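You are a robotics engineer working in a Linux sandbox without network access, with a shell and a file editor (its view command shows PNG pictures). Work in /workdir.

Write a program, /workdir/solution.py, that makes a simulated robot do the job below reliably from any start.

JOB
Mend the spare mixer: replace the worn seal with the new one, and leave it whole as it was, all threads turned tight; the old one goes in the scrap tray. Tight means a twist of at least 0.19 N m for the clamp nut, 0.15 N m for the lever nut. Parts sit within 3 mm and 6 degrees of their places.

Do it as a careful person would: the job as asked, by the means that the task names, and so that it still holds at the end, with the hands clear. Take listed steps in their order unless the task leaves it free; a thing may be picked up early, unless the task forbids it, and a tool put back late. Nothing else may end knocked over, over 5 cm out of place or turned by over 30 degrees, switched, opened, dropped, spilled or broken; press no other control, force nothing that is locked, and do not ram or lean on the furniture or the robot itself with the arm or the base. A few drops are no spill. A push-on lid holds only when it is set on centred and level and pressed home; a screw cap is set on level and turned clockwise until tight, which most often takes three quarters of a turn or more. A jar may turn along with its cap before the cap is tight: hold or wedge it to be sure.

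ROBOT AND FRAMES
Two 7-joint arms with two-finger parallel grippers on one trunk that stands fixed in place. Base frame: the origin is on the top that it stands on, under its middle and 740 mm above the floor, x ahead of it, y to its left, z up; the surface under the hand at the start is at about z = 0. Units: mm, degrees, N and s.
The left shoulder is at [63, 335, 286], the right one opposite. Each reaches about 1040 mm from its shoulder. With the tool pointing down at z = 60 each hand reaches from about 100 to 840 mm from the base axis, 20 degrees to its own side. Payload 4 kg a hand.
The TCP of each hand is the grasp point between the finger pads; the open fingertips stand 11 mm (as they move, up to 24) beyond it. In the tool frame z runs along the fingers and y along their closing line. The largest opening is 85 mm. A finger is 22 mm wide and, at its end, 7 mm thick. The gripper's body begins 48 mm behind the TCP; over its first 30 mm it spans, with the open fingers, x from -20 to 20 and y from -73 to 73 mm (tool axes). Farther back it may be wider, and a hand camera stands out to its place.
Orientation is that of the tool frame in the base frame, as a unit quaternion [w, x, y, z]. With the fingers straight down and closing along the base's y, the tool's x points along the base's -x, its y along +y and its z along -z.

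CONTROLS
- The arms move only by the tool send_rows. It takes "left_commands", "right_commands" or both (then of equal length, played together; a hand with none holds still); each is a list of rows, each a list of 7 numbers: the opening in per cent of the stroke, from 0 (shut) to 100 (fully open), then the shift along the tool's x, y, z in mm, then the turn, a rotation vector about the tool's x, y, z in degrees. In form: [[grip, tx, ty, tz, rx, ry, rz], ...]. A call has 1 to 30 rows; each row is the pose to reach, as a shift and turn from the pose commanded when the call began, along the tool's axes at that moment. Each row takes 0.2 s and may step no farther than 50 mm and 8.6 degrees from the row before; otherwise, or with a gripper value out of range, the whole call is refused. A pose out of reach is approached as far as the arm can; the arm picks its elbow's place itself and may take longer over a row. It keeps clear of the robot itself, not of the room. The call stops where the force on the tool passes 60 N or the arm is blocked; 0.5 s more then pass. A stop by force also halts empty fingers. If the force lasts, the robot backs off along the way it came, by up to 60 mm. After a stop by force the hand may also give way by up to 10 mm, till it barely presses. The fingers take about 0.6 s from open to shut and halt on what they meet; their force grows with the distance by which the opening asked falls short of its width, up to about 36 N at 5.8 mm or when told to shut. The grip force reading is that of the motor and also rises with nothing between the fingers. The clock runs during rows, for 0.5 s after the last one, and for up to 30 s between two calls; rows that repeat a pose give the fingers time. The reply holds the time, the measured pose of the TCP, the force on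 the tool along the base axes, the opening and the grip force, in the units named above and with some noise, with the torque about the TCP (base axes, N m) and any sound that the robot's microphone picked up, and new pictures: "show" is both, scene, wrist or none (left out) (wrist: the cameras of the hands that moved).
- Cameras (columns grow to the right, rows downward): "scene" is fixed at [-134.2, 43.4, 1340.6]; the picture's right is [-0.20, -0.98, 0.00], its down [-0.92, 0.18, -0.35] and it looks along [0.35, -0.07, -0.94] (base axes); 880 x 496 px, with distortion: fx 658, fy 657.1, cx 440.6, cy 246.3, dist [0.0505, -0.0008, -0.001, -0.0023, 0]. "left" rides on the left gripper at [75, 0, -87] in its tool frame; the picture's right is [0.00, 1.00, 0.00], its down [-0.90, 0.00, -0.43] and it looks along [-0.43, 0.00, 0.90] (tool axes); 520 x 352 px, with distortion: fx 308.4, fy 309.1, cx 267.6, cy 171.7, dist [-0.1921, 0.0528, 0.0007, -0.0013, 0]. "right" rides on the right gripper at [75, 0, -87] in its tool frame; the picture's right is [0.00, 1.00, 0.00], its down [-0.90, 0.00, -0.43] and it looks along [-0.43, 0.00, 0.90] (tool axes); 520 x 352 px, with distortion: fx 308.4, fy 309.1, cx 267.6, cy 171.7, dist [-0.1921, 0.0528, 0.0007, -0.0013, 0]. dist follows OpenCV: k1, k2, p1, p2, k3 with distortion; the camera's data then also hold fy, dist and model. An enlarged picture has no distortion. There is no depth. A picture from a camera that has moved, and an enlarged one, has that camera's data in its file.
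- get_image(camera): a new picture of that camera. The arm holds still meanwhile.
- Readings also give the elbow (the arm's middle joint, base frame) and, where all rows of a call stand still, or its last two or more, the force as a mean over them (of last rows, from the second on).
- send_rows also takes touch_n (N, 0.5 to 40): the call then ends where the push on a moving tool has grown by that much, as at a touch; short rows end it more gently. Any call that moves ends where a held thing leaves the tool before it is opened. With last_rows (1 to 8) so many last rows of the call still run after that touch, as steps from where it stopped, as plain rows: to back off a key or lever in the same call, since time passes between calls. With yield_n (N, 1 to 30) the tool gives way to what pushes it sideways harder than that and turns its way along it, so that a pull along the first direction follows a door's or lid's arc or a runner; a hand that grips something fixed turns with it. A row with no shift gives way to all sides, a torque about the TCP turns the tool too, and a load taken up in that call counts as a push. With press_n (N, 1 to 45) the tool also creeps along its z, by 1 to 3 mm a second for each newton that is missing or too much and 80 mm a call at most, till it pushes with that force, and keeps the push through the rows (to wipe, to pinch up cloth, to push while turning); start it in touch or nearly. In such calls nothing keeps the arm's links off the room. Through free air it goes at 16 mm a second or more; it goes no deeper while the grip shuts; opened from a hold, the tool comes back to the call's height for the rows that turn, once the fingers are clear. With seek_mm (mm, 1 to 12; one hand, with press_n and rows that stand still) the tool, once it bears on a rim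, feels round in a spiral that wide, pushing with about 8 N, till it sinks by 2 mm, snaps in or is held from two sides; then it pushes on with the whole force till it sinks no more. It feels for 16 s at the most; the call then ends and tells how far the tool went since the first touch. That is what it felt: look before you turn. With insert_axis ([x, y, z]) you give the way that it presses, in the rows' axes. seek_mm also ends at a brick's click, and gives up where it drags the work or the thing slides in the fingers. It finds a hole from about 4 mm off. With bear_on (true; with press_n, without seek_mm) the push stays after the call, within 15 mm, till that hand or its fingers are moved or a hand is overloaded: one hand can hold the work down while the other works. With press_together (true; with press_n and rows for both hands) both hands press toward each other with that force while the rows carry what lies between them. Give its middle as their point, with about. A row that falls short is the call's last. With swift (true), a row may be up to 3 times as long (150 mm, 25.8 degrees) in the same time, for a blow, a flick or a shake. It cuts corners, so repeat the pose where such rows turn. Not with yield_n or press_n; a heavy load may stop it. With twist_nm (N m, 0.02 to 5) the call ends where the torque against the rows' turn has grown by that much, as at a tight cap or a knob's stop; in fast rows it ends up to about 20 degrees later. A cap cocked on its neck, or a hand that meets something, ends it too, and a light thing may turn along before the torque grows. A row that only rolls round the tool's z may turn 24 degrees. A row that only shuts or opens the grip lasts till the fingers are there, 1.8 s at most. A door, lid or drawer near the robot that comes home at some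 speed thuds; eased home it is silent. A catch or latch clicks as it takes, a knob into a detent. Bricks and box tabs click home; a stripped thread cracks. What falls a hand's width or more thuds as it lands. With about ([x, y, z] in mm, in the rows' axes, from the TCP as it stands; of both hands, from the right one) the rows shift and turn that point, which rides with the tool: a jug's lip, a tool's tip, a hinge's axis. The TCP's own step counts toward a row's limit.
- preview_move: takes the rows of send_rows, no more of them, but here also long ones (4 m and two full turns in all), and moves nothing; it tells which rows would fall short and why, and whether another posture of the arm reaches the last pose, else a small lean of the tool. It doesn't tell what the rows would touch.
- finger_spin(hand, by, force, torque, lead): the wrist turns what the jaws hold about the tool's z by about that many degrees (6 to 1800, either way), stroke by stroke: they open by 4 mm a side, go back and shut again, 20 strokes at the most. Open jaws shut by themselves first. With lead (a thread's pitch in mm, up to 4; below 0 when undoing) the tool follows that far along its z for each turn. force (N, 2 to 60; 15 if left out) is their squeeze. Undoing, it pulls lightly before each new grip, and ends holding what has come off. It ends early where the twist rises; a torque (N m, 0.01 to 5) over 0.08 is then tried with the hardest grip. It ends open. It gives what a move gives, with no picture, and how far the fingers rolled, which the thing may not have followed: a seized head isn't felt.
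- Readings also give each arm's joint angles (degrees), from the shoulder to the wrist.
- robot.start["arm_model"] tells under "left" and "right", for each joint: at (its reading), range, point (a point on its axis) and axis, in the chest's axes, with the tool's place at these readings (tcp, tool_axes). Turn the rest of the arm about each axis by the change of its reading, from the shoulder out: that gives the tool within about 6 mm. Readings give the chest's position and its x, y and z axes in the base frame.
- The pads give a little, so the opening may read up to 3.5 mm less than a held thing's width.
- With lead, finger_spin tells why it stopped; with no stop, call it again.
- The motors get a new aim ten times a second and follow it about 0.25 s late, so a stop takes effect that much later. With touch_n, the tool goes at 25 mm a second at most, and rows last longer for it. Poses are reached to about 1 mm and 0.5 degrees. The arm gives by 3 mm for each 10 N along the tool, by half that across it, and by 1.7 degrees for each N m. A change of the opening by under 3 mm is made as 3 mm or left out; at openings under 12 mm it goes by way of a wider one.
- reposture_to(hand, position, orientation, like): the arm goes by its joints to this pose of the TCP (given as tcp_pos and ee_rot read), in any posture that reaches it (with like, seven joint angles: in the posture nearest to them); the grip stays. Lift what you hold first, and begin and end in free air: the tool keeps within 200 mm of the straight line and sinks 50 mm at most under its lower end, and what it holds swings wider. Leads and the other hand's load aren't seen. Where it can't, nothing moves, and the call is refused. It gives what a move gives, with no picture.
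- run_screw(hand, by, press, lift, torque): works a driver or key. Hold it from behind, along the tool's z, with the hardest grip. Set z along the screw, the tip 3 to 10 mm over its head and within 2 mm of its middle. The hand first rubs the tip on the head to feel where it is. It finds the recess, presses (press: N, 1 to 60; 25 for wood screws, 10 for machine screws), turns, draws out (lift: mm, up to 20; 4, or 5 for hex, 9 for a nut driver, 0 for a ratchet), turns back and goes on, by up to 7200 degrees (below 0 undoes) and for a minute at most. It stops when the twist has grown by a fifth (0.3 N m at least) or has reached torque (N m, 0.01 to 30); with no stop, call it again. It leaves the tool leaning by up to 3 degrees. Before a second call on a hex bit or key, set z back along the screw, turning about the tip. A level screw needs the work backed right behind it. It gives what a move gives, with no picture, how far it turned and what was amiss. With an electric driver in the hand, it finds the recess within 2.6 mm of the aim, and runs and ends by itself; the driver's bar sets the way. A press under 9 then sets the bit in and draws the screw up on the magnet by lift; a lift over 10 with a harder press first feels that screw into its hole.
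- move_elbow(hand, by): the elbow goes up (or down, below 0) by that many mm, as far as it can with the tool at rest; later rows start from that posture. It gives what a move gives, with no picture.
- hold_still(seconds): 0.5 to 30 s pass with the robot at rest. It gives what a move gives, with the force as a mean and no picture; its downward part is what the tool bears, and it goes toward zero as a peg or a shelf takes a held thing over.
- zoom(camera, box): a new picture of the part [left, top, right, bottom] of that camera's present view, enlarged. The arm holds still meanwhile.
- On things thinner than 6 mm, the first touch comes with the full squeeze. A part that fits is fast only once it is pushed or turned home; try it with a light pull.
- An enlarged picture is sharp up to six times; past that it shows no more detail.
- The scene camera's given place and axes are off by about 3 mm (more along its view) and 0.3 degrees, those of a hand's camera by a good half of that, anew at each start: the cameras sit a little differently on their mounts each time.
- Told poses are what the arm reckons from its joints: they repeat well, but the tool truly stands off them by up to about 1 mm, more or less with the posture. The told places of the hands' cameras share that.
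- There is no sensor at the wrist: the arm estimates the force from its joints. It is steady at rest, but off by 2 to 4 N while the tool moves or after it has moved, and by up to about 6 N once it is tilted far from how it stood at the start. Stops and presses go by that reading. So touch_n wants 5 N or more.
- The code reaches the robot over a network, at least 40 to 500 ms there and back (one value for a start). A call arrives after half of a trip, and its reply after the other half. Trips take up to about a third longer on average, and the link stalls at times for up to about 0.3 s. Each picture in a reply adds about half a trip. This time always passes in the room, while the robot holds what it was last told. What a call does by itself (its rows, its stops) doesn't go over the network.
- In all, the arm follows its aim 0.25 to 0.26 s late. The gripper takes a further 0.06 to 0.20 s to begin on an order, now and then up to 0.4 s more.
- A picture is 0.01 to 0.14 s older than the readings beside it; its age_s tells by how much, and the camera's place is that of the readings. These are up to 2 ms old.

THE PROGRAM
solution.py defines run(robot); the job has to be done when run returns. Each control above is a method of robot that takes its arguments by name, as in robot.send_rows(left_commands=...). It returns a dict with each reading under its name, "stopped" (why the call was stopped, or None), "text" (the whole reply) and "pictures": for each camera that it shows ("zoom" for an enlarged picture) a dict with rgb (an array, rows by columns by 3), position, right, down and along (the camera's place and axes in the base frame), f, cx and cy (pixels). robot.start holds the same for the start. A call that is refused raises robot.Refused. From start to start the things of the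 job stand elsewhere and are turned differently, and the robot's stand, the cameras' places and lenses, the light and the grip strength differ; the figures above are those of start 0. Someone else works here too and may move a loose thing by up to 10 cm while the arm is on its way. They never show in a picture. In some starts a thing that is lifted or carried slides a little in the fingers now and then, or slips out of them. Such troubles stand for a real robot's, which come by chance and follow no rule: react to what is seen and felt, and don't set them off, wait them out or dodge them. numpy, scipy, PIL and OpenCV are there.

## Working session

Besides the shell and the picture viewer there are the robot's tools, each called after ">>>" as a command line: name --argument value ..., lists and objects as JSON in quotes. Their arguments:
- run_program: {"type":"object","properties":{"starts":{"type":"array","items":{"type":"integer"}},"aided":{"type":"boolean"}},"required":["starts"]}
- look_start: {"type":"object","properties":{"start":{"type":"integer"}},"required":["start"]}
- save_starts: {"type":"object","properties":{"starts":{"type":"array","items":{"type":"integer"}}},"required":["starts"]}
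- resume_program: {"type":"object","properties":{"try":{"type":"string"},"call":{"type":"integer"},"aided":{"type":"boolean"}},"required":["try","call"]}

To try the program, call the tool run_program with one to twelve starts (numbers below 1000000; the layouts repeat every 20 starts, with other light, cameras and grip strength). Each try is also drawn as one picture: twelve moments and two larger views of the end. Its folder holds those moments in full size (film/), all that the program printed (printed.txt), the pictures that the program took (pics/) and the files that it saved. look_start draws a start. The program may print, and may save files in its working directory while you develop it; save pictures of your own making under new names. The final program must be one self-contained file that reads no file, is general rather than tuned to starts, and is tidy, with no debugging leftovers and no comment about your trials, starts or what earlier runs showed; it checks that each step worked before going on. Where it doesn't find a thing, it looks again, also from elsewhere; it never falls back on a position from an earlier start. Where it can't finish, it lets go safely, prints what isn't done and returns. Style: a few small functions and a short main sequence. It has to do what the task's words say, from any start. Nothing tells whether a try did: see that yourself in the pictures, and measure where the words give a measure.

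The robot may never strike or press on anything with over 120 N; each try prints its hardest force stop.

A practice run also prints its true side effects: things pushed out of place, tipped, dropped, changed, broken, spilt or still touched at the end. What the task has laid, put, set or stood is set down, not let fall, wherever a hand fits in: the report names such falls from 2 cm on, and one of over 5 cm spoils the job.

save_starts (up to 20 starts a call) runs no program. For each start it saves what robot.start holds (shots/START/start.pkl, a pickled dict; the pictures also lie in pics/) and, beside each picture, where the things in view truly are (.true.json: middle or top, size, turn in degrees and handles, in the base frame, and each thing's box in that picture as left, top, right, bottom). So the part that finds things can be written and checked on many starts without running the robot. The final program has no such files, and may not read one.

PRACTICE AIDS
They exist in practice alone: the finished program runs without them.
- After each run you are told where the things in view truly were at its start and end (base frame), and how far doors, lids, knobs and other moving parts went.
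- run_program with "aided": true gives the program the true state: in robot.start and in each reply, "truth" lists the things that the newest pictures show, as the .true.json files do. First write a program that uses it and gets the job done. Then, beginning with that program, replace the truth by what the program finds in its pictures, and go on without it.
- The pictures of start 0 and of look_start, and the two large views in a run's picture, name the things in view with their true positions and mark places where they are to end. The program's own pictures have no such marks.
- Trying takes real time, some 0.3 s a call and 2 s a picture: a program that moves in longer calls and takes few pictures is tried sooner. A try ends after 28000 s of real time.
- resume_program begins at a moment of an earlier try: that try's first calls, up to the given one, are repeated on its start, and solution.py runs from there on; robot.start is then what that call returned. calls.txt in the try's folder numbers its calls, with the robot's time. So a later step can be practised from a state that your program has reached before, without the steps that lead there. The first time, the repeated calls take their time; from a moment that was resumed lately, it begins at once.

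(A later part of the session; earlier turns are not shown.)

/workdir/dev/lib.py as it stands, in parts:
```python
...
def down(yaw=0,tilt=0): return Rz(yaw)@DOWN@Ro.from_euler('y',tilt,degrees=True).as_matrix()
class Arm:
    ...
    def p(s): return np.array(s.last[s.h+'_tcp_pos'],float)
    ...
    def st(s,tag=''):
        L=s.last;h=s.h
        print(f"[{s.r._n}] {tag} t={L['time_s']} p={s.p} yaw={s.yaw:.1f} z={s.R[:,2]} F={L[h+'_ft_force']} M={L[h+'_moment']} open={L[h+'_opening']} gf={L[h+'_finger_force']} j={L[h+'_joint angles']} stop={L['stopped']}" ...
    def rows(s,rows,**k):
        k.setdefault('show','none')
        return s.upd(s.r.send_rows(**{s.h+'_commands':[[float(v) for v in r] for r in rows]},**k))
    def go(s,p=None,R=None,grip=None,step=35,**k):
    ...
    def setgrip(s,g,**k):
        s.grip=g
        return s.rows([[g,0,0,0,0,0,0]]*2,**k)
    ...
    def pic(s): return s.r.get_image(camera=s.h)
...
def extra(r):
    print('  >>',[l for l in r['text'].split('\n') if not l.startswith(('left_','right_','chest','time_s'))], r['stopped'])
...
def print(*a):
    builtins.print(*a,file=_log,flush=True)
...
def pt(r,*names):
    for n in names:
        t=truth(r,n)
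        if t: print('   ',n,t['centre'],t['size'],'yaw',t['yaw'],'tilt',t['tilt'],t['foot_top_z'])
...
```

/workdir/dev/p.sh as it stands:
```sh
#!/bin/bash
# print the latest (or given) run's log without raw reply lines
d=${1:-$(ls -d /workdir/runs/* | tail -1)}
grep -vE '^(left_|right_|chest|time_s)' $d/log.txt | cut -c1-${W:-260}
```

```bash
cd /workdir; W=400 dev/p.sh | sed 's/ j=.*stop/ stop/; s/z=\[[^]]*\]//' | grep -v '\[\] None'; d=$(ls -d runs/* | tail -1); tail -1 $d/calls.txt
```

```text
[4]  t=568.0 p=[ 279.1 -119.9  147. ] yaw=-119.9  F=[-1.8, 0.2, 1.8] M=[0.02, -0.1, -0.04] open=43.2 gf=35.9 stop=None
[5]  t=568.8 p=[ 279.1 -119.9  147. ] yaw=-119.9  F=[-2.2, 0.5, 3.9] M=[0.05, -0.11, -0.03] open=43.2 gf=35.5 stop=None
[6] turned t=571.9 p=[ 279.3 -120.3  146.7] yaw=155.4  F=[0.0, -1.1, -0.2] M=[0.05, 0.01, -0.03] open=43.2 gf=36.0 stopped in row 9 (left hand): the torque grew by the amount asked; the commanded pose is now the measured one
  >> ["left joints allow a turn about the tool's z of: [260.0, -180.0]", 'hardest press of base, trunk or arm so far: 45 N', 'stops so far: 1', 'stopped in row 9 (left hand): the torque grew by the amount asked; the commanded pose is now the measured one'] stopped in row 9 (left hand): the torque grew by the amount asked; the commanded pose is now the measured one
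    clamp nut [279.0, -120.0, 114.0] [44.0, 50.0, 64.0] yaw 65.0 tilt 0 [82.0, 146.0]
    mixer cartridge [279.0, -119.0, 135.0] [35.0, 35.0, 83.0] yaw -90.0 tilt 0 [93.0, 176.0]
[8] more t=573.4 p=[ 279.3 -120.3  146.7] yaw=152.5  F=[-0.4, 0.0, 0.2] M=[-0.12, -0.12, 0.16] open=43.2 gf=36.1 stop=None
  >> ["left joints allow a turn about the tool's z of: [260.0, -190.0]", 'hardest press of base, trunk or arm so far: 45 N', 'stops so far: 1'] None
[9] more t=574.8 p=[ 279.2 -120.3  146.6] yaw=149.4  F=[-1.7, -0.8, 0.0] M=[0.29, -0.13, 0.1] open=43.2 gf=35.6 stop=None
  >> ["left joints allow a turn about the tool's z of: [260.0, -190.0]", 'hardest press of base, trunk or arm so far: 45 N', 'stops so far: 1'] None
[10] more t=576.1 p=[ 279.2 -120.3  146.6] yaw=146.1  F=[-0.6, -0.9, 0.0] M=[0.2, 0.05, -0.13] open=43.2 gf=35.7 stop=None
  >> ["left joints allow a turn about the tool's z of: [250.0, -190.0]", 'hardest press of base, trunk or arm so far: 45 N', 'stops so far: 1'] None
[11] more t=577.5 p=[ 279.2 -120.4  146.6] yaw=143.4  F=[-2.4, -2.0, 1.2] M=[0.21, -0.26, -0.12] open=43.2 gf=35.6 stop=None
  >> ["left joints allow a turn about the tool's z of: [250.0, -200.0]", 'hardest press of base, trunk or arm so far: 45 N', 'stops so far: 1'] None
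[12] more t=578.9 p=[ 279.2 -120.4  146.6] yaw=140.2  F=[-1.4, -1.7, 0.5] M=[0.34, -0.2, 0.12] open=43.2 gf=35.7 stop=None
  >> ["left joints allow a turn about the tool's z of: [250.0, -200.0]", 'hardest press of base, trunk or arm so far: 45 N', 'stops so far: 1'] None
[13] more t=580.3 p=[ 279.2 -120.4  146.6] yaw=137.4  F=[-1.3, -2.3, 0.4] M=[0.39, -0.12, -0.01] open=43.2 gf=35.2 stop=None
  >> ["left joints allow a turn about the tool's z of: [240.0, -200.0]", 'hardest press of base, trunk or arm so far: 45 N', 'stops so far: 1'] None
[14] more t=581.7 p=[ 279.2 -120.4  146.6] yaw=134.5  F=[-2.6, -1.6, 0.0] M=[0.3, -0.24, 0.08] open=43.2 gf=35.2 stop=None
  >> ["left joints allow a turn about the tool's z of: [240.0, -200.0]", 'hardest press of base, trunk or arm so far: 45 N', 'stops so far: 1'] None
[15] more t=583.1 p=[ 279.2 -120.4  146.6] yaw=131.3  F=[-1.8, -0.8, 1.4] M=[0.06, -0.16, -0.02] open=43.2 gf=35.9 stop=None
  >> ["left joints allow a turn about the tool's z of: [240.0, -210.0]", 'hardest press of base, trunk or arm so far: 45 N', 'stops so far: 1'] None
[16] more t=584.4 p=[ 279.2 -120.4  146.6] yaw=128.3  F=[-2.0, -0.8, 0.3] M=[0.18, -0.22, 0.05] open=43.2 gf=36.1 stop=None
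  >> ["left joints allow a turn about the tool's z of: [240.0, -210.0]", 'hardest press of base, trunk or arm so far: 45 N', 'stops so far: 1'] None
[17] more t=585.8 p=[ 279.1 -120.4  146.5] yaw=125.3  F=[-1.2, -0.3, 0.4] M=[0.19, -0.16, 0.05] open=43.2 gf=35.7 stop=None
  >> ["left joints allow a turn about the tool's z of: [230.0, -210.0]", 'hardest press of base, trunk or arm so far: 45 N', 'stops so far: 1'] None
[18] more t=587.2 p=[ 279.1 -120.4  146.5] yaw=122.3  F=[-1.0, 0.3, 0.5] M=[-0.01, 0.02, -0.11] open=43.2 gf=35.6 stop=None
  >> ["left joints allow a turn about the tool's z of: [230.0, -220.0]", 'hardest press of base, trunk or arm so far: 45 N', 'stops so far: 1'] None
[19] more t=588.6 p=[ 279.1 -120.4  146.5] yaw=119.3  F=[-1.0, -0.3, 0.4] M=[-0.13, -0.01, 0.02] open=43.2 gf=36.2 stop=None
  >> ["left joints allow a turn about the tool's z of: [230.0, -220.0]", 'hardest press of base, trunk or arm so far: 45 N', 'stops so far: 1'] None
[20] more t=590.0 p=[ 279.1 -120.4  146.4] yaw=116.2  F=[-0.3, -0.6, 0.4] M=[0.2, -0.06, -0.13] open=43.2 gf=35.5 stop=None
  >> ["left joints allow a turn about the tool's z of: [220.0, -220.0]", 'hardest press of base, trunk or arm so far: 45 N', 'stops so far: 1'] None
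[21] more t=591.4 p=[ 279.1 -120.4  146.4] yaw=113.2  F=[-0.1, -1.0, 0.7] M=[0.24, 0.26, -0.01] open=43.2 gf=35.4 stop=None
  >> ["left joints allow a turn about the tool's z of: [220.0, -230.0]", 'hardest press of base, trunk or arm so far: 45 N', 'stops so far: 1'] None
    clamp nut [279.0, -120.0, 114.0] [44.0, 50.0, 64.0] yaw 23.0 tilt 0 [82.0, 146.0]
    mixer cartridge [279.0, -119.0, 135.0] [35.0, 35.0, 83.0] yaw -90.0 tilt 0 [93.0, 176.0]
315 591.5 s get_image
```

```bash
cd /workdir; cat > solution.py <<'E'
import sys; sys.path.insert(0,'/workdir/dev')
from lib import *
def run(robot):
    L=Arm(robot,'left');R=Arm(robot,'right')
    L.grip=0
    def back(a):
        L.setgrip(75);n=int(np.ceil(a/24))
        L.rows([[75,0,0,0,0,0,-a*i/n] for i in range(1,n+1)]);L.setgrip(0)
    def snd(r): return [l for l in r['text'].split('\n') if 'sound' in l or 'hear' in l or 'crack' in l]
    back(120)
    for k in range(5):
        r=L.rows([[0,0,0,i/20,0,0,12*i] for i in range(1,21)],twist_nm=0.5);L.st('turned')
        r=L.pic();pt(r,'clamp nut','mixer cartridge')
        if L.last['stopped']: break
        back(240)
    for k in range(30):
        r=L.rows([[0,0,0,0,0,0,1],[0,0,0,0,0,0,2],[0,0,0,0,0,0,2],[0,0,0,0,0,0,2]]);L.st('more')
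        if snd(r): print(snd(r))
    r=L.pic();pt(r,'clamp nut','mixer cartridge')
E
```

```text
(no output)
```

>>> resume_program --try "011_start0" --call 315 --aided true

```text
start 0: the program ran to its end; ended at 681 s after 51 calls; force stops 0; side effects: mixer nut is still touched; picture: runs/012_start0/film.png
truly, at the start (base frame, mm): new seal middle [215.0, 46.0, 22.0], turned -119.0 degrees; mixer lever middle [246.0, -120.0, 162.0], turned -90.0 degrees; chrome cover middle [279.0, -120.0, 111.0], turned -90.0 degrees; lever nut middle [279.0, -120.0, 174.0], turned -90.0 degrees; scrap tray top [349.0, 111.0, 4.0], turned -105.0 degrees; spare mixer leaflet middle [538.0, -109.0, 133.0], turned -91.0 degrees; glass lid middle [309.0, -290.0, 7.0], turned -90.0 degrees; yellow plum jar middle [289.0, -380.0, 35.0], turned -90.0 degrees; glass lid middle [379.0, -380.0, 7.0], turned -90.0 degrees; glass lid middle [219.0, -295.0, 7.0], turned -90.0 degrees; cherry jar middle [199.0, -385.0, 35.0], turned -90.0 degrees; yellow plum jar middle [284.0, -470.0, 35.0], turned -90.0 degrees; glass lid middle [374.0, -475.0, 7.0], turned -90.0 degrees; scrap tray middle [349.0, 111.0, 13.0], turned -105.0 degrees
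truly, at the end (base frame, mm): mixer cartridge middle [279.0, -119.0, 135.0], turned -90.0 degrees; mixer lever middle [237.0, 228.0, 15.0], turned -88.0 degrees; clamp nut middle [279.0, -120.0, 110.0], turned 149.0 degrees; chrome cover middle [381.0, 260.0, 35.0], turned -90.0 degrees; lever nut middle [197.0, 154.0, 8.0], turned 89.0 degrees; worn seal middle [349.0, 111.0, 8.0], turned -89.0 degrees; scrap tray top [349.0, 111.0, 4.0], turned -105.0 degrees; yellow plum jar middle [289.0, -380.0, 35.0], turned -90.0 degrees; glass lid middle [309.0, -290.0, 7.0], turned -90.0 degrees; cherry jar middle [199.0, -385.0, 35.0], turned -90.0 degrees; glass lid middle [219.0, -295.0, 7.0], turned -90.0 degrees; seal stand middle [214.0, 45.0, 9.0], turned 61.0 degrees; yellow plum jar middle [285.0, -463.0, 35.0], turned -89.0 degrees; glass lid middle [379.0, -380.0, 7.0], turned -90.0 degrees; cherry jar middle [194.0, -475.0, 35.0], turned -90.0 degrees; spare mixer leaflet middle [538.0, -109.0, 133.0], turned -91.0 degrees
```

```bash
cd /workdir; W=400 dev/p.sh | sed 's/ j=.*stop/ stop/; s/z=\[[^]]*\]//;s/stop=None//' | cut -c1-130; d=$(ls -d runs/* | tail -1); tail -1 $d/calls.txt
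```

```text
[5] turned t=601.8 p=[ 279.2 -120.   146.4] yaw=-6.9  F=[0.0, 0.4, 3.6] M=[0.09, 0.13, 0.05] open=43.2 gf=35.9 
    clamp nut [279.0, -120.0, 113.0] [44.0, 50.0, 64.0] yaw 143.0 tilt 0 [81.0, 145.0]
    mixer cartridge [279.0, -119.0, 135.0] [35.0, 35.0, 83.0] yaw -90.0 tilt 0 [93.0, 176.0]
[10] turned t=614.1 p=[ 279.  -120.1  144.9] yaw=-6.9  F=[1.1, -1.5, 0.7] M=[0.25, 0.19, -0.08] open=43.2 gf=35.6 
    clamp nut [279.0, -120.0, 112.0] [44.0, 50.0, 64.0] yaw -97.0 tilt 0 [80.0, 144.0]
    mixer cartridge [279.0, -119.0, 135.0] [35.0, 35.0, 83.0] yaw -90.0 tilt 0 [93.0, 176.0]
[15] turned t=626.5 p=[ 279.6 -120.2  143.7] yaw=-7.0  F=[-0.1, 0.2, 2.1] M=[0.15, 0.15, 0.04] open=43.2 gf=36.2 
    clamp nut [279.0, -120.0, 111.0] [44.0, 50.0, 64.0] yaw 23.0 tilt 0 [79.0, 143.0]
    mixer cartridge [279.0, -119.0, 135.0] [35.0, 35.0, 83.0] yaw -90.0 tilt 0 [93.0, 176.0]
[20] turned t=638.8 p=[ 279.1 -119.9  142.1] yaw=-1.5  F=[-0.1, -1.2, 0.2] M=[0.19, 0.31, 0.13] open=43.2 gf=35.9 stopped in row 2
    clamp nut [279.0, -120.0, 110.0] [44.0, 50.0, 64.0] yaw 149.0 tilt 0 [78.0, 142.0]
    mixer cartridge [279.0, -119.0, 135.0] [35.0, 35.0, 83.0] yaw -90.0 tilt 0 [93.0, 176.0]
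[22] more t=640.3 p=[ 279.2 -119.9  142.1] yaw=-1.9  F=[-0.6, -1.7, -0.4] M=[0.04, 0.42, 1.14] open=43.6 gf=35.2 
[23] more t=641.7 p=[ 279.  -119.9  142. ] yaw=-3.6  F=[-2.5, -2.0, -0.6] M=[0.2, 0.09, 1.18] open=43.9 gf=35.4 
[24] more t=643.0 p=[ 279.5 -119.8  141.8] yaw=-5.8  F=[-0.9, -2.1, 0.1] M=[0.22, 0.08, 1.26] open=45.1 gf=35.9 
[25] more t=644.6 p=[ 280.1 -120.2  141.9] yaw=-7.9  F=[1.4, -3.1, 0.4] M=[0.32, 0.08, 0.97] open=45.6 gf=35.7 
[26] more t=646.0 p=[ 280.9 -120.3  141.6] yaw=-10.0  F=[1.9, -3.8, 0.8] M=[0.3, -0.02, 1.03] open=46.4 gf=35.5 
[27] more t=647.4 p=[ 281.8 -120.7  141.6] yaw=-11.8  F=[2.6, -3.8, 0.8] M=[0.31, -0.3, 0.99] open=47.2 gf=35.9 
[28] more t=648.8 p=[ 282.5 -120.6  141.6] yaw=-13.6  F=[4.0, -5.2, 0.9] M=[0.14, -0.43, 0.98] open=47.5 gf=35.8 
[29] more t=650.2 p=[ 283.1 -121.2  141.5] yaw=-15.9  F=[4.4, -5.2, 1.4] M=[0.04, -0.42, 0.94] open=48.0 gf=35.8 
[30] more t=651.6 p=[ 284.1 -121.5  141.5] yaw=-17.9  F=[5.2, -5.6, 0.4] M=[0.05, -0.39, 0.98] open=48.4 gf=36.0 
[31] more t=653.0 p=[ 284.6 -122.1  141.5] yaw=-20.0  F=[7.9, -7.8, 0.4] M=[0.01, -0.45, 1.24] open=48.8 gf=35.9 
[32] more t=654.4 p=[ 285.1 -122.4  141.5] yaw=-21.9  F=[9.6, -7.8, 1.0] M=[-0.12, -0.45, 1.11] open=49.2 gf=36.0 
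[33] more t=655.7 p=[ 285.7 -122.9  141.6] yaw=-24.0  F=[10.4, -9.2, 0.3] M=[0.11, -0.36, 1.16] open=49.6 gf=36.3 
[34] more t=657.1 p=[ 285.1 -123.1  141.7] yaw=-27.4  F=[9.3, -9.1, 0.5] M=[-0.02, -0.26, 0.29] open=49.6 gf=35.9 
[35] more t=658.5 p=[ 283.9 -122.9  141.6] yaw=-29.7  F=[9.1, -8.9, -0.1] M=[0.12, -0.17, 0.18] open=49.6 gf=36.1 
[36] more t=659.9 p=[ 283.3 -122.7  141.4] yaw=-31.6  F=[9.1, -9.5, 0.9] M=[0.15, -0.06, 0.15] open=49.9 gf=35.8 
[37] more t=661.2 p=[ 282.6 -122.3  141.5] yaw=-33.6  F=[8.0, -7.4, 0.4] M=[0.1, 0.09, 0.22] open=49.6 gf=35.9 
[38] more t=662.6 p=[ 281.6 -122.   141.8] yaw=-35.7  F=[7.2, -6.2, 0.3] M=[-0.11, 0.13, 0.22] open=49.6 gf=36.1 
[39] more t=664.0 p=[ 281.  -121.6  141.5] yaw=-37.8  F=[5.9, -5.0, 1.1] M=[0.07, 0.37, 0.17] open=49.6 gf=35.8 
[40] more t=665.4 p=[ 280.3 -121.2  141.8] yaw=-40.0  F=[3.7, -4.9, 0.8] M=[0.44, -0.04, 0.15] open=49.2 gf=35.5 
[41] more t=666.8 p=[ 279.6 -120.7  141.9] yaw=-41.9  F=[2.7, -3.6, -0.2] M=[0.19, -0.02, -0.21] open=48.8 gf=35.5 
[42] more t=668.1 p=[ 279.2 -120.4  142. ] yaw=-43.9  F=[0.9, -1.3, 0.1] M=[0.18, 0.03, -0.11] open=48.4 gf=35.4 
[43] more t=669.5 p=[ 278.8 -120.2  141.9] yaw=-46.1  F=[0.1, -0.7, 0.6] M=[0.09, 0.08, 0.01] open=48.0 gf=35.5 
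[44] more t=670.9 p=[ 278.8 -120.2  141.9] yaw=-47.9  F=[-0.3, -1.5, 0.3] M=[0.33, -0.1, -0.03] open=47.5 gf=36.2 
[45] more t=672.3 p=[ 278.9 -120.3  142. ] yaw=-50.3  F=[0.5, -2.2, -0.2] M=[0.33, 0.01, -0.32] open=46.8 gf=36.0 
[46] more t=673.7 p=[ 279.1 -120.5  142.1] yaw=-52.1  F=[0.2, -1.1, -0.1] M=[-0.05, 0.14, -0.07] open=46.4 gf=36.3 
[47] more t=675.1 p=[ 279.2 -120.7  142.2] yaw=-54.5  F=[1.1, -1.6, -1.1] M=[0.22, 0.12, -0.1] open=45.6 gf=35.9 
[48] more t=676.5 p=[ 279.  -120.6  142.4] yaw=-56.6  F=[-0.9, -3.7, -0.2] M=[0.28, -0.06, -0.4] open=44.4 gf=35.3 
[49] more t=677.8 p=[ 278.7 -119.9  142.4] yaw=-57.6  F=[-1.0, -1.6, -0.4] M=[0.13, 0.09, 0.13] open=43.2 gf=35.1 
[50] more t=679.2 p=[ 278.7 -119.9  142.4] yaw=-59.3  F=[-1.0, -2.0, -0.5] M=[0.43, 0.2, 0.28] open=43.2 gf=35.5 
[51] more t=680.6 p=[ 278.7 -119.9  142.4] yaw=-60.9  F=[-0.8, -1.2, -0.9] M=[0.26, 0.21, 0.6] open=43.2 gf=35.6 
    clamp nut [279.0, -120.0, 110.0] [44.0, 50.0, 64.0] yaw 149.0 tilt 0 [78.0, 142.0]
    mixer cartridge [279.0, -119.0, 135.0] [35.0, 35.0, 83.0] yaw -90.0 tilt 0 [93.0, 176.0]
366 680.7 s get_image
```

```bash
cd /workdir; cat > solution.py <<'E'
import sys; sys.path.insert(0,'/workdir/dev')
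from lib import *
def fetch(L,xy,z,yaw,o=70):
    L.go([*L.p[:2],260]);L.go([*xy,260],down(yaw),grip=o);L.go([*xy,z+25],down(yaw));L.go([*xy,z],down(yaw),step=8)
    L.setgrip(0);L.st('got');L.go([*xy,260],down(yaw))
def run(robot):
    L=Arm(robot,'left');R=Arm(robot,'right')
    L.setgrip(90)
    fetch(L,[381,260],64,0,100)
    L.go([279,-120,260],down(0));L.go([279,-120,135],down(0),touch_n=6,step=5);L.st('cover on')
    r=L.pic();pt(r,'chrome cover')
    L.setgrip(100)
    fetch(L,[270,229],25.5,2,80)
    L.go([279,-120,260],down(0));L.go([279,-120,210],down(0));L.go([279,-120,165],down(0),touch_n=6,step=3);L.st('lever on')
    r=L.pic();pt(r,'mixer lever','mixer cartridge')
    L.setgrip(80)
    r=L.pic();pt(r,'mixer lever','mixer cartridge')
    fetch(L,[197,154],27,0,60)
    L.go([279,-120,260],down(120));L.go([279,-120,215],down(200));r=L.pic();pt(r,'lever nut')
    L.go([279,-120,190],down(200),touch_n=6,step=2);L.st('nut on')
    r=L.pic();pt(r,'lever nut','mixer lever','mixer cartridge')
    def back(a):
        L.setgrip(45);n=int(np.ceil(a/24))
        L.rows([[45,0,0,0,0,0,-a*i/n] for i in range(1,n+1)]);L.setgrip(0)
    L.rows([[0,0,0,1,0,0,0]])
    for k in range(11):
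        r=L.rows([[0,0,0,i/30,0,0,12*i] for i in range(1,21)],twist_nm=0.4);L.st('turned')
        r=L.pic();pt(r,'lever nut','mixer lever','mixer cartridge')
        if L.last['stopped']: break
        back(240)
    for k in range(12):
        r=L.rows([[0,0,0,0,0,0,1],[0,0,0,0,0,0,2],[0,0,0,0,0,0,2],[0,0,0,0,0,0,2]]);L.st('more')
        if k%3==2:r=L.pic();pt(r,'lever nut','mixer lever','mixer cartridge')
    extra(L.last)
    L.setgrip(60);L.go(L.p+[0,0,50])
    r=L.pic();pt(r,'lever nut','mixer lever','mixer cartridge')
E
```

```text
(no output)
```

>>> resume_program --try "012_start0" --call 336 --aided true

```text
start 0: the program ran to its end; ended at 741 s after 61 calls; force stops 0; side effects: none; picture: runs/013_start0/film.png
truly, at the start (base frame, mm): new seal middle [215.0, 46.0, 22.0], turned -119.0 degrees; mixer lever middle [246.0, -120.0, 162.0], turned -90.0 degrees; chrome cover middle [279.0, -120.0, 111.0], turned -90.0 degrees; lever nut middle [279.0, -120.0, 174.0], turned -90.0 degrees; scrap tray top [349.0, 111.0, 4.0], turned -105.0 degrees; spare mixer leaflet middle [538.0, -109.0, 133.0], turned -91.0 degrees; glass lid middle [309.0, -290.0, 7.0], turned -90.0 degrees; yellow plum jar middle [289.0, -380.0, 35.0], turned -90.0 degrees; glass lid middle [379.0, -380.0, 7.0], turned -90.0 degrees; glass lid middle [219.0, -295.0, 7.0], turned -90.0 degrees; cherry jar middle [199.0, -385.0, 35.0], turned -90.0 degrees; yellow plum jar middle [284.0, -470.0, 35.0], turned -90.0 degrees; glass lid middle [374.0, -475.0, 7.0], turned -90.0 degrees; scrap tray middle [349.0, 111.0, 13.0], turned -105.0 degrees
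truly, at the end (base frame, mm): mixer cartridge middle [279.0, -120.0, 135.0], turned -91.0 degrees; mixer lever middle [246.0, -119.0, 162.0], turned -91.0 degrees; chrome cover middle [279.0, -120.0, 112.0], turned -87.0 degrees; lever nut middle [205.0, 154.0, 8.0], turned 130.0 degrees; worn seal middle [349.0, 111.0, 8.0], turned -89.0 degrees; scrap tray top [349.0, 111.0, 4.0], turned -105.0 degrees; yellow plum jar middle [289.0, -380.0, 35.0], turned -90.0 degrees; glass lid middle [309.0, -290.0, 7.0], turned -90.0 degrees; cherry jar middle [199.0, -385.0, 35.0], turned -90.0 degrees; glass lid middle [219.0, -295.0, 7.0], turned -90.0 degrees; yellow plum jar middle [285.0, -463.0, 35.0], turned -89.0 degrees; glass lid middle [379.0, -380.0, 7.0], turned -90.0 degrees; cherry jar middle [194.0, -475.0, 35.0], turned -90.0 degrees; spare mixer leaflet middle [538.0, -109.0, 133.0], turned -91.0 degrees; seal stand middle [214.0, 45.0, 9.0], turned 61.0 degrees; scrap tray middle [349.0, 111.0, 13.0], turned -105.0 degrees
```

```bash
cd /workdir; W=400 dev/p.sh | sed 's/ j=.*stop/ stop/; s/z=\[[^]]*\]//;s/stop=None//; s/\[[0-9.]*, [0-9.]*, [0-9.]*\] yaw/yaw/' | cut -c1-130; d=$(ls -d runs/* | tail -1); tail -1 $d/calls.txt
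```

```text
[7] got t=651.5 p=[381.5 259.8  63.9] yaw=-0.2  F=[-2.0, -0.2, 1.5] M=[0.04, -0.13, -0.25] open=54.4 gf=35.8 
[10] cover on t=660.5 p=[ 278.9 -120.2  201.6] yaw=-0.1  F=[-0.8, 0.1, 1.3] M=[-0.1, 0.0, -0.14] open=54.4 gf=35.5 stopped in row 
    chrome cover [278.0, -120.0, 172.0] yaw -90.0 tilt 0 [137.0, 207.0]
[17] got t=672.0 p=[270.  228.9  25.3] yaw=1.7  F=[-1.0, 0.1, 0.5] M=[-0.02, -0.24, 0.14] open=42.4 gf=36.0 
[21] lever on t=682.2 p=[ 279.2 -119.9  172.6] yaw=-0.1  F=[0.1, 0.0, 2.9] M=[0.17, 0.17, -0.01] open=42.4 gf=35.8 stopped in row 
    mixer lever [246.0, -120.0, 162.0] yaw -90.0 tilt 0 [147.0, 178.0]
    mixer cartridge [279.0, -120.0, 135.0] yaw -90.0 tilt 0 [93.0, 176.0]
    mixer lever [246.0, -120.0, 162.0] yaw -90.0 tilt 1 [146.0, 178.0]
    mixer cartridge [279.0, -120.0, 135.0] yaw -90.0 tilt 0 [93.0, 176.0]
[29] got t=694.3 p=[198.4 152.1  36. ] yaw=-0.0  F=[-1.0, 0.5, 5.4] M=[0.19, 0.05, -0.12] open=23.6 gf=35.9 
    lever nut [205.0, 154.0, 8.0] yaw 130.0 tilt 0 [0.0, 15.0]
[34] nut on t=704.7 p=[ 279.4 -120.   199.9] yaw=-159.6  F=[-0.8, -0.2, 2.6] M=[0.08, 0.02, -0.26] open=0.0 gf=26.1 stopped in row
    lever nut [205.0, 154.0, 8.0] yaw 130.0 tilt 0 [0.0, 15.0]
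    mixer lever [245.0, -120.0, 162.0] yaw -90.0 tilt 1 [146.0, 178.0]
    mixer cartridge [279.0, -120.0, 135.0] yaw -90.0 tilt 0 [93.0, 176.0]
[37] turned t=713.3 p=[ 279.5 -120.1  199.8] yaw=-39.9  F=[-1.6, -0.3, 5.5] M=[0.08, 0.08, -0.01] open=0.0 gf=26.0 
    lever nut [205.0, 154.0, 8.0] yaw 130.0 tilt 0 [0.0, 15.0]
    mixer lever [246.0, -119.0, 162.0] yaw -91.0 tilt 0 [146.0, 178.0]
    mixer cartridge [280.0, -120.0, 134.0] yaw -91.0 tilt 0 [93.0, 176.0]
[42] turned t=722.2 p=[ 279.6 -119.7  199.9] yaw=131.0  F=[0.5, -2.1, 0.8] M=[0.32, 0.14, -0.07] open=0.0 gf=26.6 stopped in row 6
    lever nut [205.0, 154.0, 8.0] yaw 130.0 tilt 0 [0.0, 15.0]
    mixer lever [246.0, -119.0, 162.0] yaw -91.0 tilt 1 [146.0, 178.0]
    mixer cartridge [279.0, -120.0, 135.0] yaw -91.0 tilt 0 [93.0, 176.0]
[44] more t=723.4 p=[ 279.2 -119.8  199.9] yaw=128.8  F=[0.5, -2.1, 0.4] M=[0.26, 0.15, 0.07] open=0.0 gf=28.6 stopped in row 4 (l
[45] more t=724.3 p=[ 279.1 -119.8  199.9] yaw=127.0  F=[0.0, -0.9, 0.6] M=[0.2, -0.1, -0.1] open=0.0 gf=28.7 stopped in row 3 (le
[46] more t=725.7 p=[ 279.1 -119.8  200. ] yaw=125.1  F=[0.6, -0.8, 0.4] M=[0.26, 0.04, -0.12] open=0.0 gf=28.7 
    lever nut [205.0, 154.0, 8.0] yaw 130.0 tilt 0 [0.0, 15.0]
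    mixer lever [246.0, -119.0, 162.0] yaw -91.0 tilt 1 [146.0, 178.0]
    mixer cartridge [279.0, -120.0, 135.0] yaw -91.0 tilt 0 [93.0, 176.0]
[48] more t=727.2 p=[ 278.9 -119.8  200. ] yaw=122.9  F=[0.3, -0.9, 0.7] M=[0.15, -0.02, -0.09] open=0.0 gf=28.6 
[49] more t=728.6 p=[ 278.8 -119.9  200. ] yaw=121.0  F=[0.8, -1.6, 1.2] M=[0.28, 0.36, 0.02] open=0.0 gf=28.5 
[50] more t=730.0 p=[ 278.5 -120.1  200. ] yaw=119.1  F=[0.9, -1.3, 0.7] M=[0.3, 0.26, -0.01] open=0.0 gf=28.6 
    lever nut [205.0, 154.0, 8.0] yaw 130.0 tilt 0 [0.0, 15.0]
    mixer lever [246.0, -119.0, 162.0] yaw -91.0 tilt 1 [146.0, 178.0]
    mixer cartridge [279.0, -120.0, 135.0] yaw -91.0 tilt 0 [93.0, 176.0]
[52] more t=731.5 p=[ 278.8 -120.1  199.9] yaw=116.9  F=[-0.6, -0.9, 1.0] M=[0.14, 0.01, -0.08] open=0.0 gf=28.7 
[53] more t=732.8 p=[ 278.6 -120.1  199.9] yaw=115.0  F=[-0.5, -1.4, 0.5] M=[0.1, 0.14, -0.04] open=0.0 gf=29.0 
[54] more t=734.2 p=[ 278.6 -120.1  199.9] yaw=113.1  F=[-0.8, -2.0, 0.8] M=[0.28, -0.02, -0.01] open=0.0 gf=28.4 
    lever nut [205.0, 154.0, 8.0] yaw 130.0 tilt 0 [0.0, 15.0]
    mixer lever [246.0, -119.0, 162.0] yaw -91.0 tilt 1 [146.0, 178.0]
    mixer cartridge [279.0, -120.0, 135.0] yaw -91.0 tilt 0 [93.0, 176.0]
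[56] more t=735.7 p=[ 278.5 -120.1  199.9] yaw=111.1  F=[-0.3, -1.5, -0.4] M=[0.11, 0.13, -0.1] open=0.0 gf=28.7 
[57] more t=737.1 p=[ 278.4 -120.1  199.9] yaw=109.2  F=[-0.2, -0.9, -0.2] M=[0.08, 0.18, -0.08] open=0.0 gf=28.6 
[58] more t=738.5 p=[ 278.9 -120.2  200.1] yaw=106.8  F=[0.7, -1.3, 0.3] M=[0.25, 0.21, -0.14] open=0.0 gf=28.5 
    lever nut [205.0, 154.0, 8.0] yaw 130.0 tilt 0 [0.0, 15.0]
    mixer lever [246.0, -119.0, 162.0] yaw -91.0 tilt 1 [146.0, 178.0]
    mixer cartridge [279.0, -120.0, 135.0] yaw -91.0 tilt 0 [93.0, 176.0]
  >> ["left joints allow a turn about the tool's z of: [210.0, -240.0]", 'hardest press of base, trunk or arm so far: 45 N', 'stop
    lever nut [205.0, 154.0, 8.0] yaw 130.0 tilt 0 [0.0, 15.0]
    mixer lever [246.0, -119.0, 162.0] yaw -91.0 tilt 1 [146.0, 178.0]
    mixer cartridge [279.0, -120.0, 135.0] yaw -91.0 tilt 0 [93.0, 176.0]
397 741.1 s get_image
```

```bash
cd /workdir; sed -n '20,26p' runs/013_start0/calls.txt; cat > solution.py <<'E'
import sys; sys.path.insert(0,'/workdir/dev')
from lib import *
def fetch(L,xy,z,yaw,o=70):
    L.go([*L.p[:2],260]);L.go([*xy,260],down(yaw),grip=o);L.go([*xy,z+25],down(yaw));L.go([*xy,z],down(yaw),step=8)
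    L.setgrip(0);L.st('got');L.go([*xy,260],down(yaw))
def run(robot):
    A=Arm(robot,'left');L=Arm(robot,'right')
    A.go(A.p+[0,0,150]);A.go([350,480,400]);A.st()
    L.go(L.p+[0,0,150]);L.go([300,-200,350],down(0));L.st()
    fetch(L,[197,154],27,0,60)
    L.go([279,-120,260],down(0));L.go([279,-120,215],down(0));r=L.pic();pt(r,'lever nut')
    L.go([279,-120,190],down(0),touch_n=6,step=2);L.st('nut on')
    r=L.pic();pt(r,'lever nut','mixer lever','mixer cartridge')
    def back(a):
        L.setgrip(45);n=int(np.ceil(a/24))
        L.rows([[45,0,0,0,0,0,-a*i/n] for i in range(1,n+1)]);L.setgrip(0)
    L.rows([[0,0,0,1,0,0,0]])
    for k in range(11):
        r=L.rows([[0,0,0,i/30,0,0,12*i] for i in range(1,21)],twist_nm=0.4);L.st('turned')
        r=L.pic();pt(r,'lever nut','mixer lever','mixer cartridge')
        if L.last['stopped']: break
        back(240)
    for k in range(12):
        r=L.rows([[0,0,0,0,0,0,1],[0,0,0,0,0,0,2],[0,0,0,0,0,0,2],[0,0,0,0,0,0,2]]);L.st('more')
        if k%3==2:r=L.pic();pt(r,'lever nut','mixer lever','mixer cartridge')
    extra(L.last)
    L.setgrip(60);L.go(L.p+[0,0,50])
    r=L.pic();pt(r,'lever nut','mixer lever','mixer cartridge')
E
```

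```text
20 213.8 s zoom
21 214.6 s send_rows
22 215.5 s send_rows
23 219.9 s send_rows
24 222.7 s send_rows
25 225.7 s send_rows
26 226.5 s send_rows
```

>>> resume_program --try "013_start0" --call 359 --aided true

```text
start 0: the program ran to its end; ended at 836 s after 82 calls; force stops 0; side effects: none; picture: runs/014_start0/film.png
truly, at the start (base frame, mm): new seal middle [215.0, 46.0, 22.0], turned -119.0 degrees; mixer lever middle [246.0, -120.0, 162.0], turned -90.0 degrees; chrome cover middle [279.0, -120.0, 111.0], turned -90.0 degrees; lever nut middle [279.0, -120.0, 174.0], turned -90.0 degrees; scrap tray top [349.0, 111.0, 4.0], turned -105.0 degrees; spare mixer leaflet middle [538.0, -109.0, 133.0], turned -91.0 degrees; glass lid middle [309.0, -290.0, 7.0], turned -90.0 degrees; yellow plum jar middle [289.0, -380.0, 35.0], turned -90.0 degrees; glass lid middle [379.0, -380.0, 7.0], turned -90.0 degrees; glass lid middle [219.0, -295.0, 7.0], turned -90.0 degrees; cherry jar middle [199.0, -385.0, 35.0], turned -90.0 degrees; yellow plum jar middle [284.0, -470.0, 35.0], turned -90.0 degrees; glass lid middle [374.0, -475.0, 7.0], turned -90.0 degrees; scrap tray middle [349.0, 111.0, 13.0], turned -105.0 degrees
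truly, at the end (base frame, mm): mixer cartridge middle [279.0, -120.0, 135.0], turned -94.0 degrees; mixer lever middle [246.0, -119.0, 162.0], turned -91.0 degrees; chrome cover middle [279.0, -120.0, 112.0], turned -89.0 degrees; lever nut middle [279.0, -120.0, 174.0], turned 55.0 degrees; worn seal middle [349.0, 111.0, 8.0], turned -89.0 degrees; scrap tray top [349.0, 111.0, 4.0], turned -105.0 degrees; glass lid middle [309.0, -290.0, 7.0], turned -90.0 degrees; seal stand middle [214.0, 45.0, 9.0], turned 61.0 degrees; spare mixer leaflet middle [538.0, -109.0, 133.0], turned -91.0 degrees; glass lid middle [219.0, -295.0, 7.0], turned -90.0 degrees; yellow plum jar middle [289.0, -380.0, 35.0], turned -90.0 degrees; scrap tray middle [349.0, 111.0, 13.0], turned -105.0 degrees; cherry jar middle [199.0, -385.0, 35.0], turned -90.0 degrees; glass lid middle [379.0, -380.0, 7.0], turned -90.0 degrees; yellow plum jar middle [285.0, -463.0, 35.0], turned -89.0 degrees; cherry jar middle [194.0, -475.0, 35.0], turned -90.0 degrees
```

```bash
cd /workdir; W=400 dev/p.sh | sed 's/stop=None//; s/z=\[[^]]*\]//; s/\[[0-9.]*, [0-9.]*, [0-9.]*\] yaw/yaw/; s/open=.*j=/j=/;s/stop=stopped in row/S/' | cut -c1-165 | awk '/^    /{printf "%s",$0;next}{printf "\n%s",$0}' | sed 's/mixer //g;s/tilt/t/g;s/\.0//g;s/\[2[0-9]*, -1[0-9]*, /[/g' ; d=$(ls -d runs/* | tail -1); tail -1 $d/calls.txt
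```

```text
[3]  t=690.2 p=[351.5 480.7 402.8] yaw=0.3  F=[-1.6, -2.7, -0.5] M=[0.32, -0.15, 07] j=[-80.1, 44.2, -116.9, 85.4, 41.6, 111.7, 152.9] 
[5]  t=695.5 p=[ 300.6 -199.5  350.3] yaw=0.1  F=[1.6, 1.8, -0.7] M=[-0.23, 0.26, -06] j=[-66.6, 15.1, -110.6, 102, 14.2, 83.3, 133.9] 
[10] got t=704.1 p=[198.1 154.4  27.3] yaw=0  F=[0.8, 2.3, -0.6] M=[-0.28, 0.17, -04] j=[48.5, 55.3, -44, 93.1, 46.5, 51.3, 69.4]     lever nut [195] yaw 90 t 0 [187, 202]
[15] nut on t=712.5 p=[ 279.1 -119.9  200.3] yaw=0.3  F=[0.3, 2.1, -0.4] M=[-0.38, 08, 0.1] j=[-11.8, 20, -69.7, 118.9, 23, 56.1, 110.4] S 10 (right hand): the    lever nut [181] yaw 90 t 1 [173, 188]    lever [162] yaw -90 t 1 [145, 178]    cartridge [135] yaw -90 t 1 [93, 176]
[18] turned t=718 p=[ 278.7 -119.4  199.7] yaw=119.9  F=[-0.6, 1.3, 0.9] M=[-0.24, 0.19, -0.12] j=[46, 7.7, 2.4, 120.3, -0.2, 52.1, -103.6]     lever nut [180] yaw -150 t 0 [172, 187]    lever [162] yaw -93 t 2 [145, 178]    cartridge [135] yaw -94 t 0 [93, 176]
[23] turned t=729.2 p=[ 279.1 -120.1  198. ] yaw=119.7  F=[0.1, 1.9, -1] M=[-0.28, 09, 02] j=[9, 11.3, -39.9, 119.4, 9.1, 52.4, -114.2]     lever nut [179] yaw -30 t 1 [172, 187]    lever [162] yaw -92 t 2 [145, 179]    cartridge [135] yaw -94 t 1 [93, 176]
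[28] turned t=740.3 p=[ 279.1 -119.8  197. ] yaw=119.7  F=[-1.5, 4, -2] M=[-0.52, 0.27, -02] j=[0.8, 13.6, -50.4, 119.3, 13.1, 52.9, -118.7]     lever nut [179] yaw 90 t 1 [171, 186]    lever [162] yaw -92 t 2 [145, 179]    cartridge [135] yaw -94 t 1 [93, 176]
[33] turned t=751.9 p=[ 279.1 -119.5  197. ] yaw=120  F=[0.4, 1, -1] M=[-02, 0.14, -08] j=[0.7, 13.7, -50.7, 119.3, 13.4, 52.9, -118.8]     lever nut [178] yaw -150 t 0 [170, 185]    lever [162] yaw -91 t 1 [145, 178]    cartridge [135] yaw -94 t 0 [93, 176]
[38] turned t=763.3 p=[ 278.9 -119.6  195.9] yaw=119.8  F=[1.8, 1.6, -1.2] M=[-0.22, 0.31, -04] j=[-1.7, 14.5, -53.9, 119.5, 14.8, 52.7, -120.6]     lever nut [177] yaw -30 t 1 [170, 185]    lever [162] yaw -91 t 1 [145, 179]    cartridge [135] yaw -94 t 1 [93, 177]
[43] turned t=774.5 p=[ 279.1 -119.6  194.9] yaw=119.6  F=[1.5, 2.1, -0.1] M=[-0.22, 0.22, -07] j=[-2.8, 15.2, -55.7, 119.6, 15.9, 52.8, -122]     lever nut [177] yaw 90 t 0 [169, 184]    lever [162] yaw -92 t 1 [145, 178]    cartridge [135] yaw -94 t 0 [93, 176]
[48] turned t=785.7 p=[ 279.2 -119.4  194.2] yaw=119.6  F=[-1.4, 0.9, -1.3] M=[03, -0.1, -03] j=[-3.6, 15.8, -56.9, 119.6, 16.6, 52.9, -122.9]     lever nut [176] yaw -150 t 1 [168, 184]    lever [162] yaw -91 t 1 [146, 178]    cartridge [135] yaw -94 t 1 [93, 177]
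[53] turned t=796.9 p=[ 278.8 -119.3  194. ] yaw=119.7  F=[0, 1.5, -1.9] M=[-02, 0.29, -01] j=[-4.7, 16.3, -58.8, 119.7, 17.9, 53.1, -124.3]     lever nut [175] yaw -30 t 0 [168, 183]    lever [162] yaw -91 t 1 [145, 178]    cartridge [135] yaw -94 t 0 [93, 176]
[58] turned t=807.8 p=[ 279.1 -119.4  193.2] yaw=119.9  F=[-0.2, 1.3, -1.9] M=[-0.18, 0.12, 09] j=[-6.5, 17.4, -61.3, 119.7, 19.2, 53.3, -125.5]     lever nut [175] yaw 90 t 1 [167, 182]    lever [163] yaw -91 t 1 [147, 178]    cartridge [135] yaw -94 t 1 [93, 176]
[63] turned t=816 p=[ 279.2 -120.2  192.6] yaw=-30.7  F=[0.7, 0, -0.9] M=[-0.18, 0.11, -04] j=[-9.4, 60.2, -108.2, 119.7, 55.6, 89.6, 34.2] S 4 (right hand): t    lever nut [174] yaw 63 t 0 [167, 182]    lever [162] yaw -89 t 0 [147, 178]    cartridge [135] yaw -91 t 0 [93, 176]
[65] more t=817.5 p=[ 278.9 -120.   192.6] yaw=-32.5  F=[0.9, -0.2, -0.8] M=[-02, 0.26, -06] j=[-9.5, 59.8, -107.9, 119.7, 55.4, 89.1, 32.8] 
[66] more t=818.9 p=[ 278.9 -120.1  192.6] yaw=-33.9  F=[1.1, 0.5, 0.4] M=[-0.11, 0.2, 0.32] j=[-9.7, 59.4, -107.6, 119.7, 55.3, 88.7, 31.7] 
[67] more t=820.3 p=[ 278.7 -120.   192.6] yaw=-35.9  F=[1, 0.4, -0.6] M=[-0.12, 0.21, 0.3] j=[-9.9, 58.9, -107.2, 119.7, 55, 88.1, 30.1]     lever nut [174] yaw 58 t 0 [167, 182]    lever [162] yaw -92 t 0 [147, 178]    cartridge [135] yaw -94 t 0 [93, 176]
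[69] more t=821.8 p=[ 278.6 -120.   192.6] yaw=-38  F=[0.9, 0.4, -1.7] M=[-01, 0.12, 0.33] j=[-10.1, 58.4, -106.8, 119.8, 54.8, 87.5, 28.4] 
[70] more t=823.2 p=[ 278.4 -119.9  192.6] yaw=-40.2  F=[0.4, 0.4, -1.4] M=[03, 06, 0.26] j=[-10.3, 57.9, -106.4, 119.8, 54.6, 86.9, 26.6] 
[71] more t=824.6 p=[ 278.4 -120.   192.6] yaw=-42.3  F=[1.3, 1.2, -1.3] M=[-03, 0.17, 0.16] j=[-10.3, 57.9, -106.4, 119.8, 54.6, 86.9, 24.5]     lever nut [174] yaw 56 t 0 [167, 182]    lever [162] yaw -92 t 0 [147, 177]    cartridge [135] yaw -94 t 0 [93, 176]
[73] more t=826.1 p=[ 278.2 -119.9  192.4] yaw=-44.2  F=[1.8, 1.5, -1.3] M=[-02, 0.3, 0.17] j=[-10.5, 57.5, -106.1, 119.8, 54.4, 86.4, 23.1] 
[74] more t=827.5 p=[ 278.5 -120.   192.3] yaw=-46.2  F=[0.9, 1.4, -2.2] M=[-05, 0.19, 0.12] j=[-10.8, 57.1, -105.6, 119.7, 54.1, 85.9, 21.6] 
[75] more t=828.9 p=[ 278.5 -120.   192.3] yaw=-48.1  F=[-0.2, 0.2, -2.2] M=[0.12, -04, 0.12] j=[-10.9, 56.6, -105.2, 119.7, 53.9, 85.4, 20]     lever nut [174] yaw 55 t 0 [167, 182]    lever [162] yaw -92 t 0 [147, 177]    cartridge [135] yaw -94 t 0 [93, 176]
[77] more t=830.4 p=[ 278.6 -120.   192.3] yaw=-50.1  F=[-0.4, 1.9, -0.9] M=[-0.12, 08, 0.13] j=[-11.1, 56.1, -104.8, 119.7, 53.7, 84.8, 18.5] 
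[78] more t=831.8 p=[ 278.5 -119.9  192.3] yaw=-52.2  F=[0.4, 1.2, -0.9] M=[-07, 01, 0.16] j=[-11.2, 55.5, -104.3, 119.7, 53.4, 84.2, 16.8] 
[79] more t=833.1 p=[ 278.4 -119.9  192.3] yaw=-54.4  F=[-0.3, 2.5, -1.1] M=[-0.22, -08, 0.18] j=[-11.4, 54.9, -103.9, 119.7, 53.1, 83.7, 15.1]     lever nut [174] yaw 55 t 0 [167, 182]    lever [162] yaw -92 t 0 [147, 177]    cartridge [135] yaw -94 t 0 [93, 176]
  >> ["right joints allow a turn about the tool's z of: [250, -180]", 'hardest press of base, trunk or arm so far: 45 N', 'stops so far: 1'] None    lever nut [174] yaw 55 t 0 [167, 182]    lever [162] yaw -91 t 0 [147, 177]    cartridge [135] yaw -94 t 0 [93, 176]441 835.7 s get_image
```

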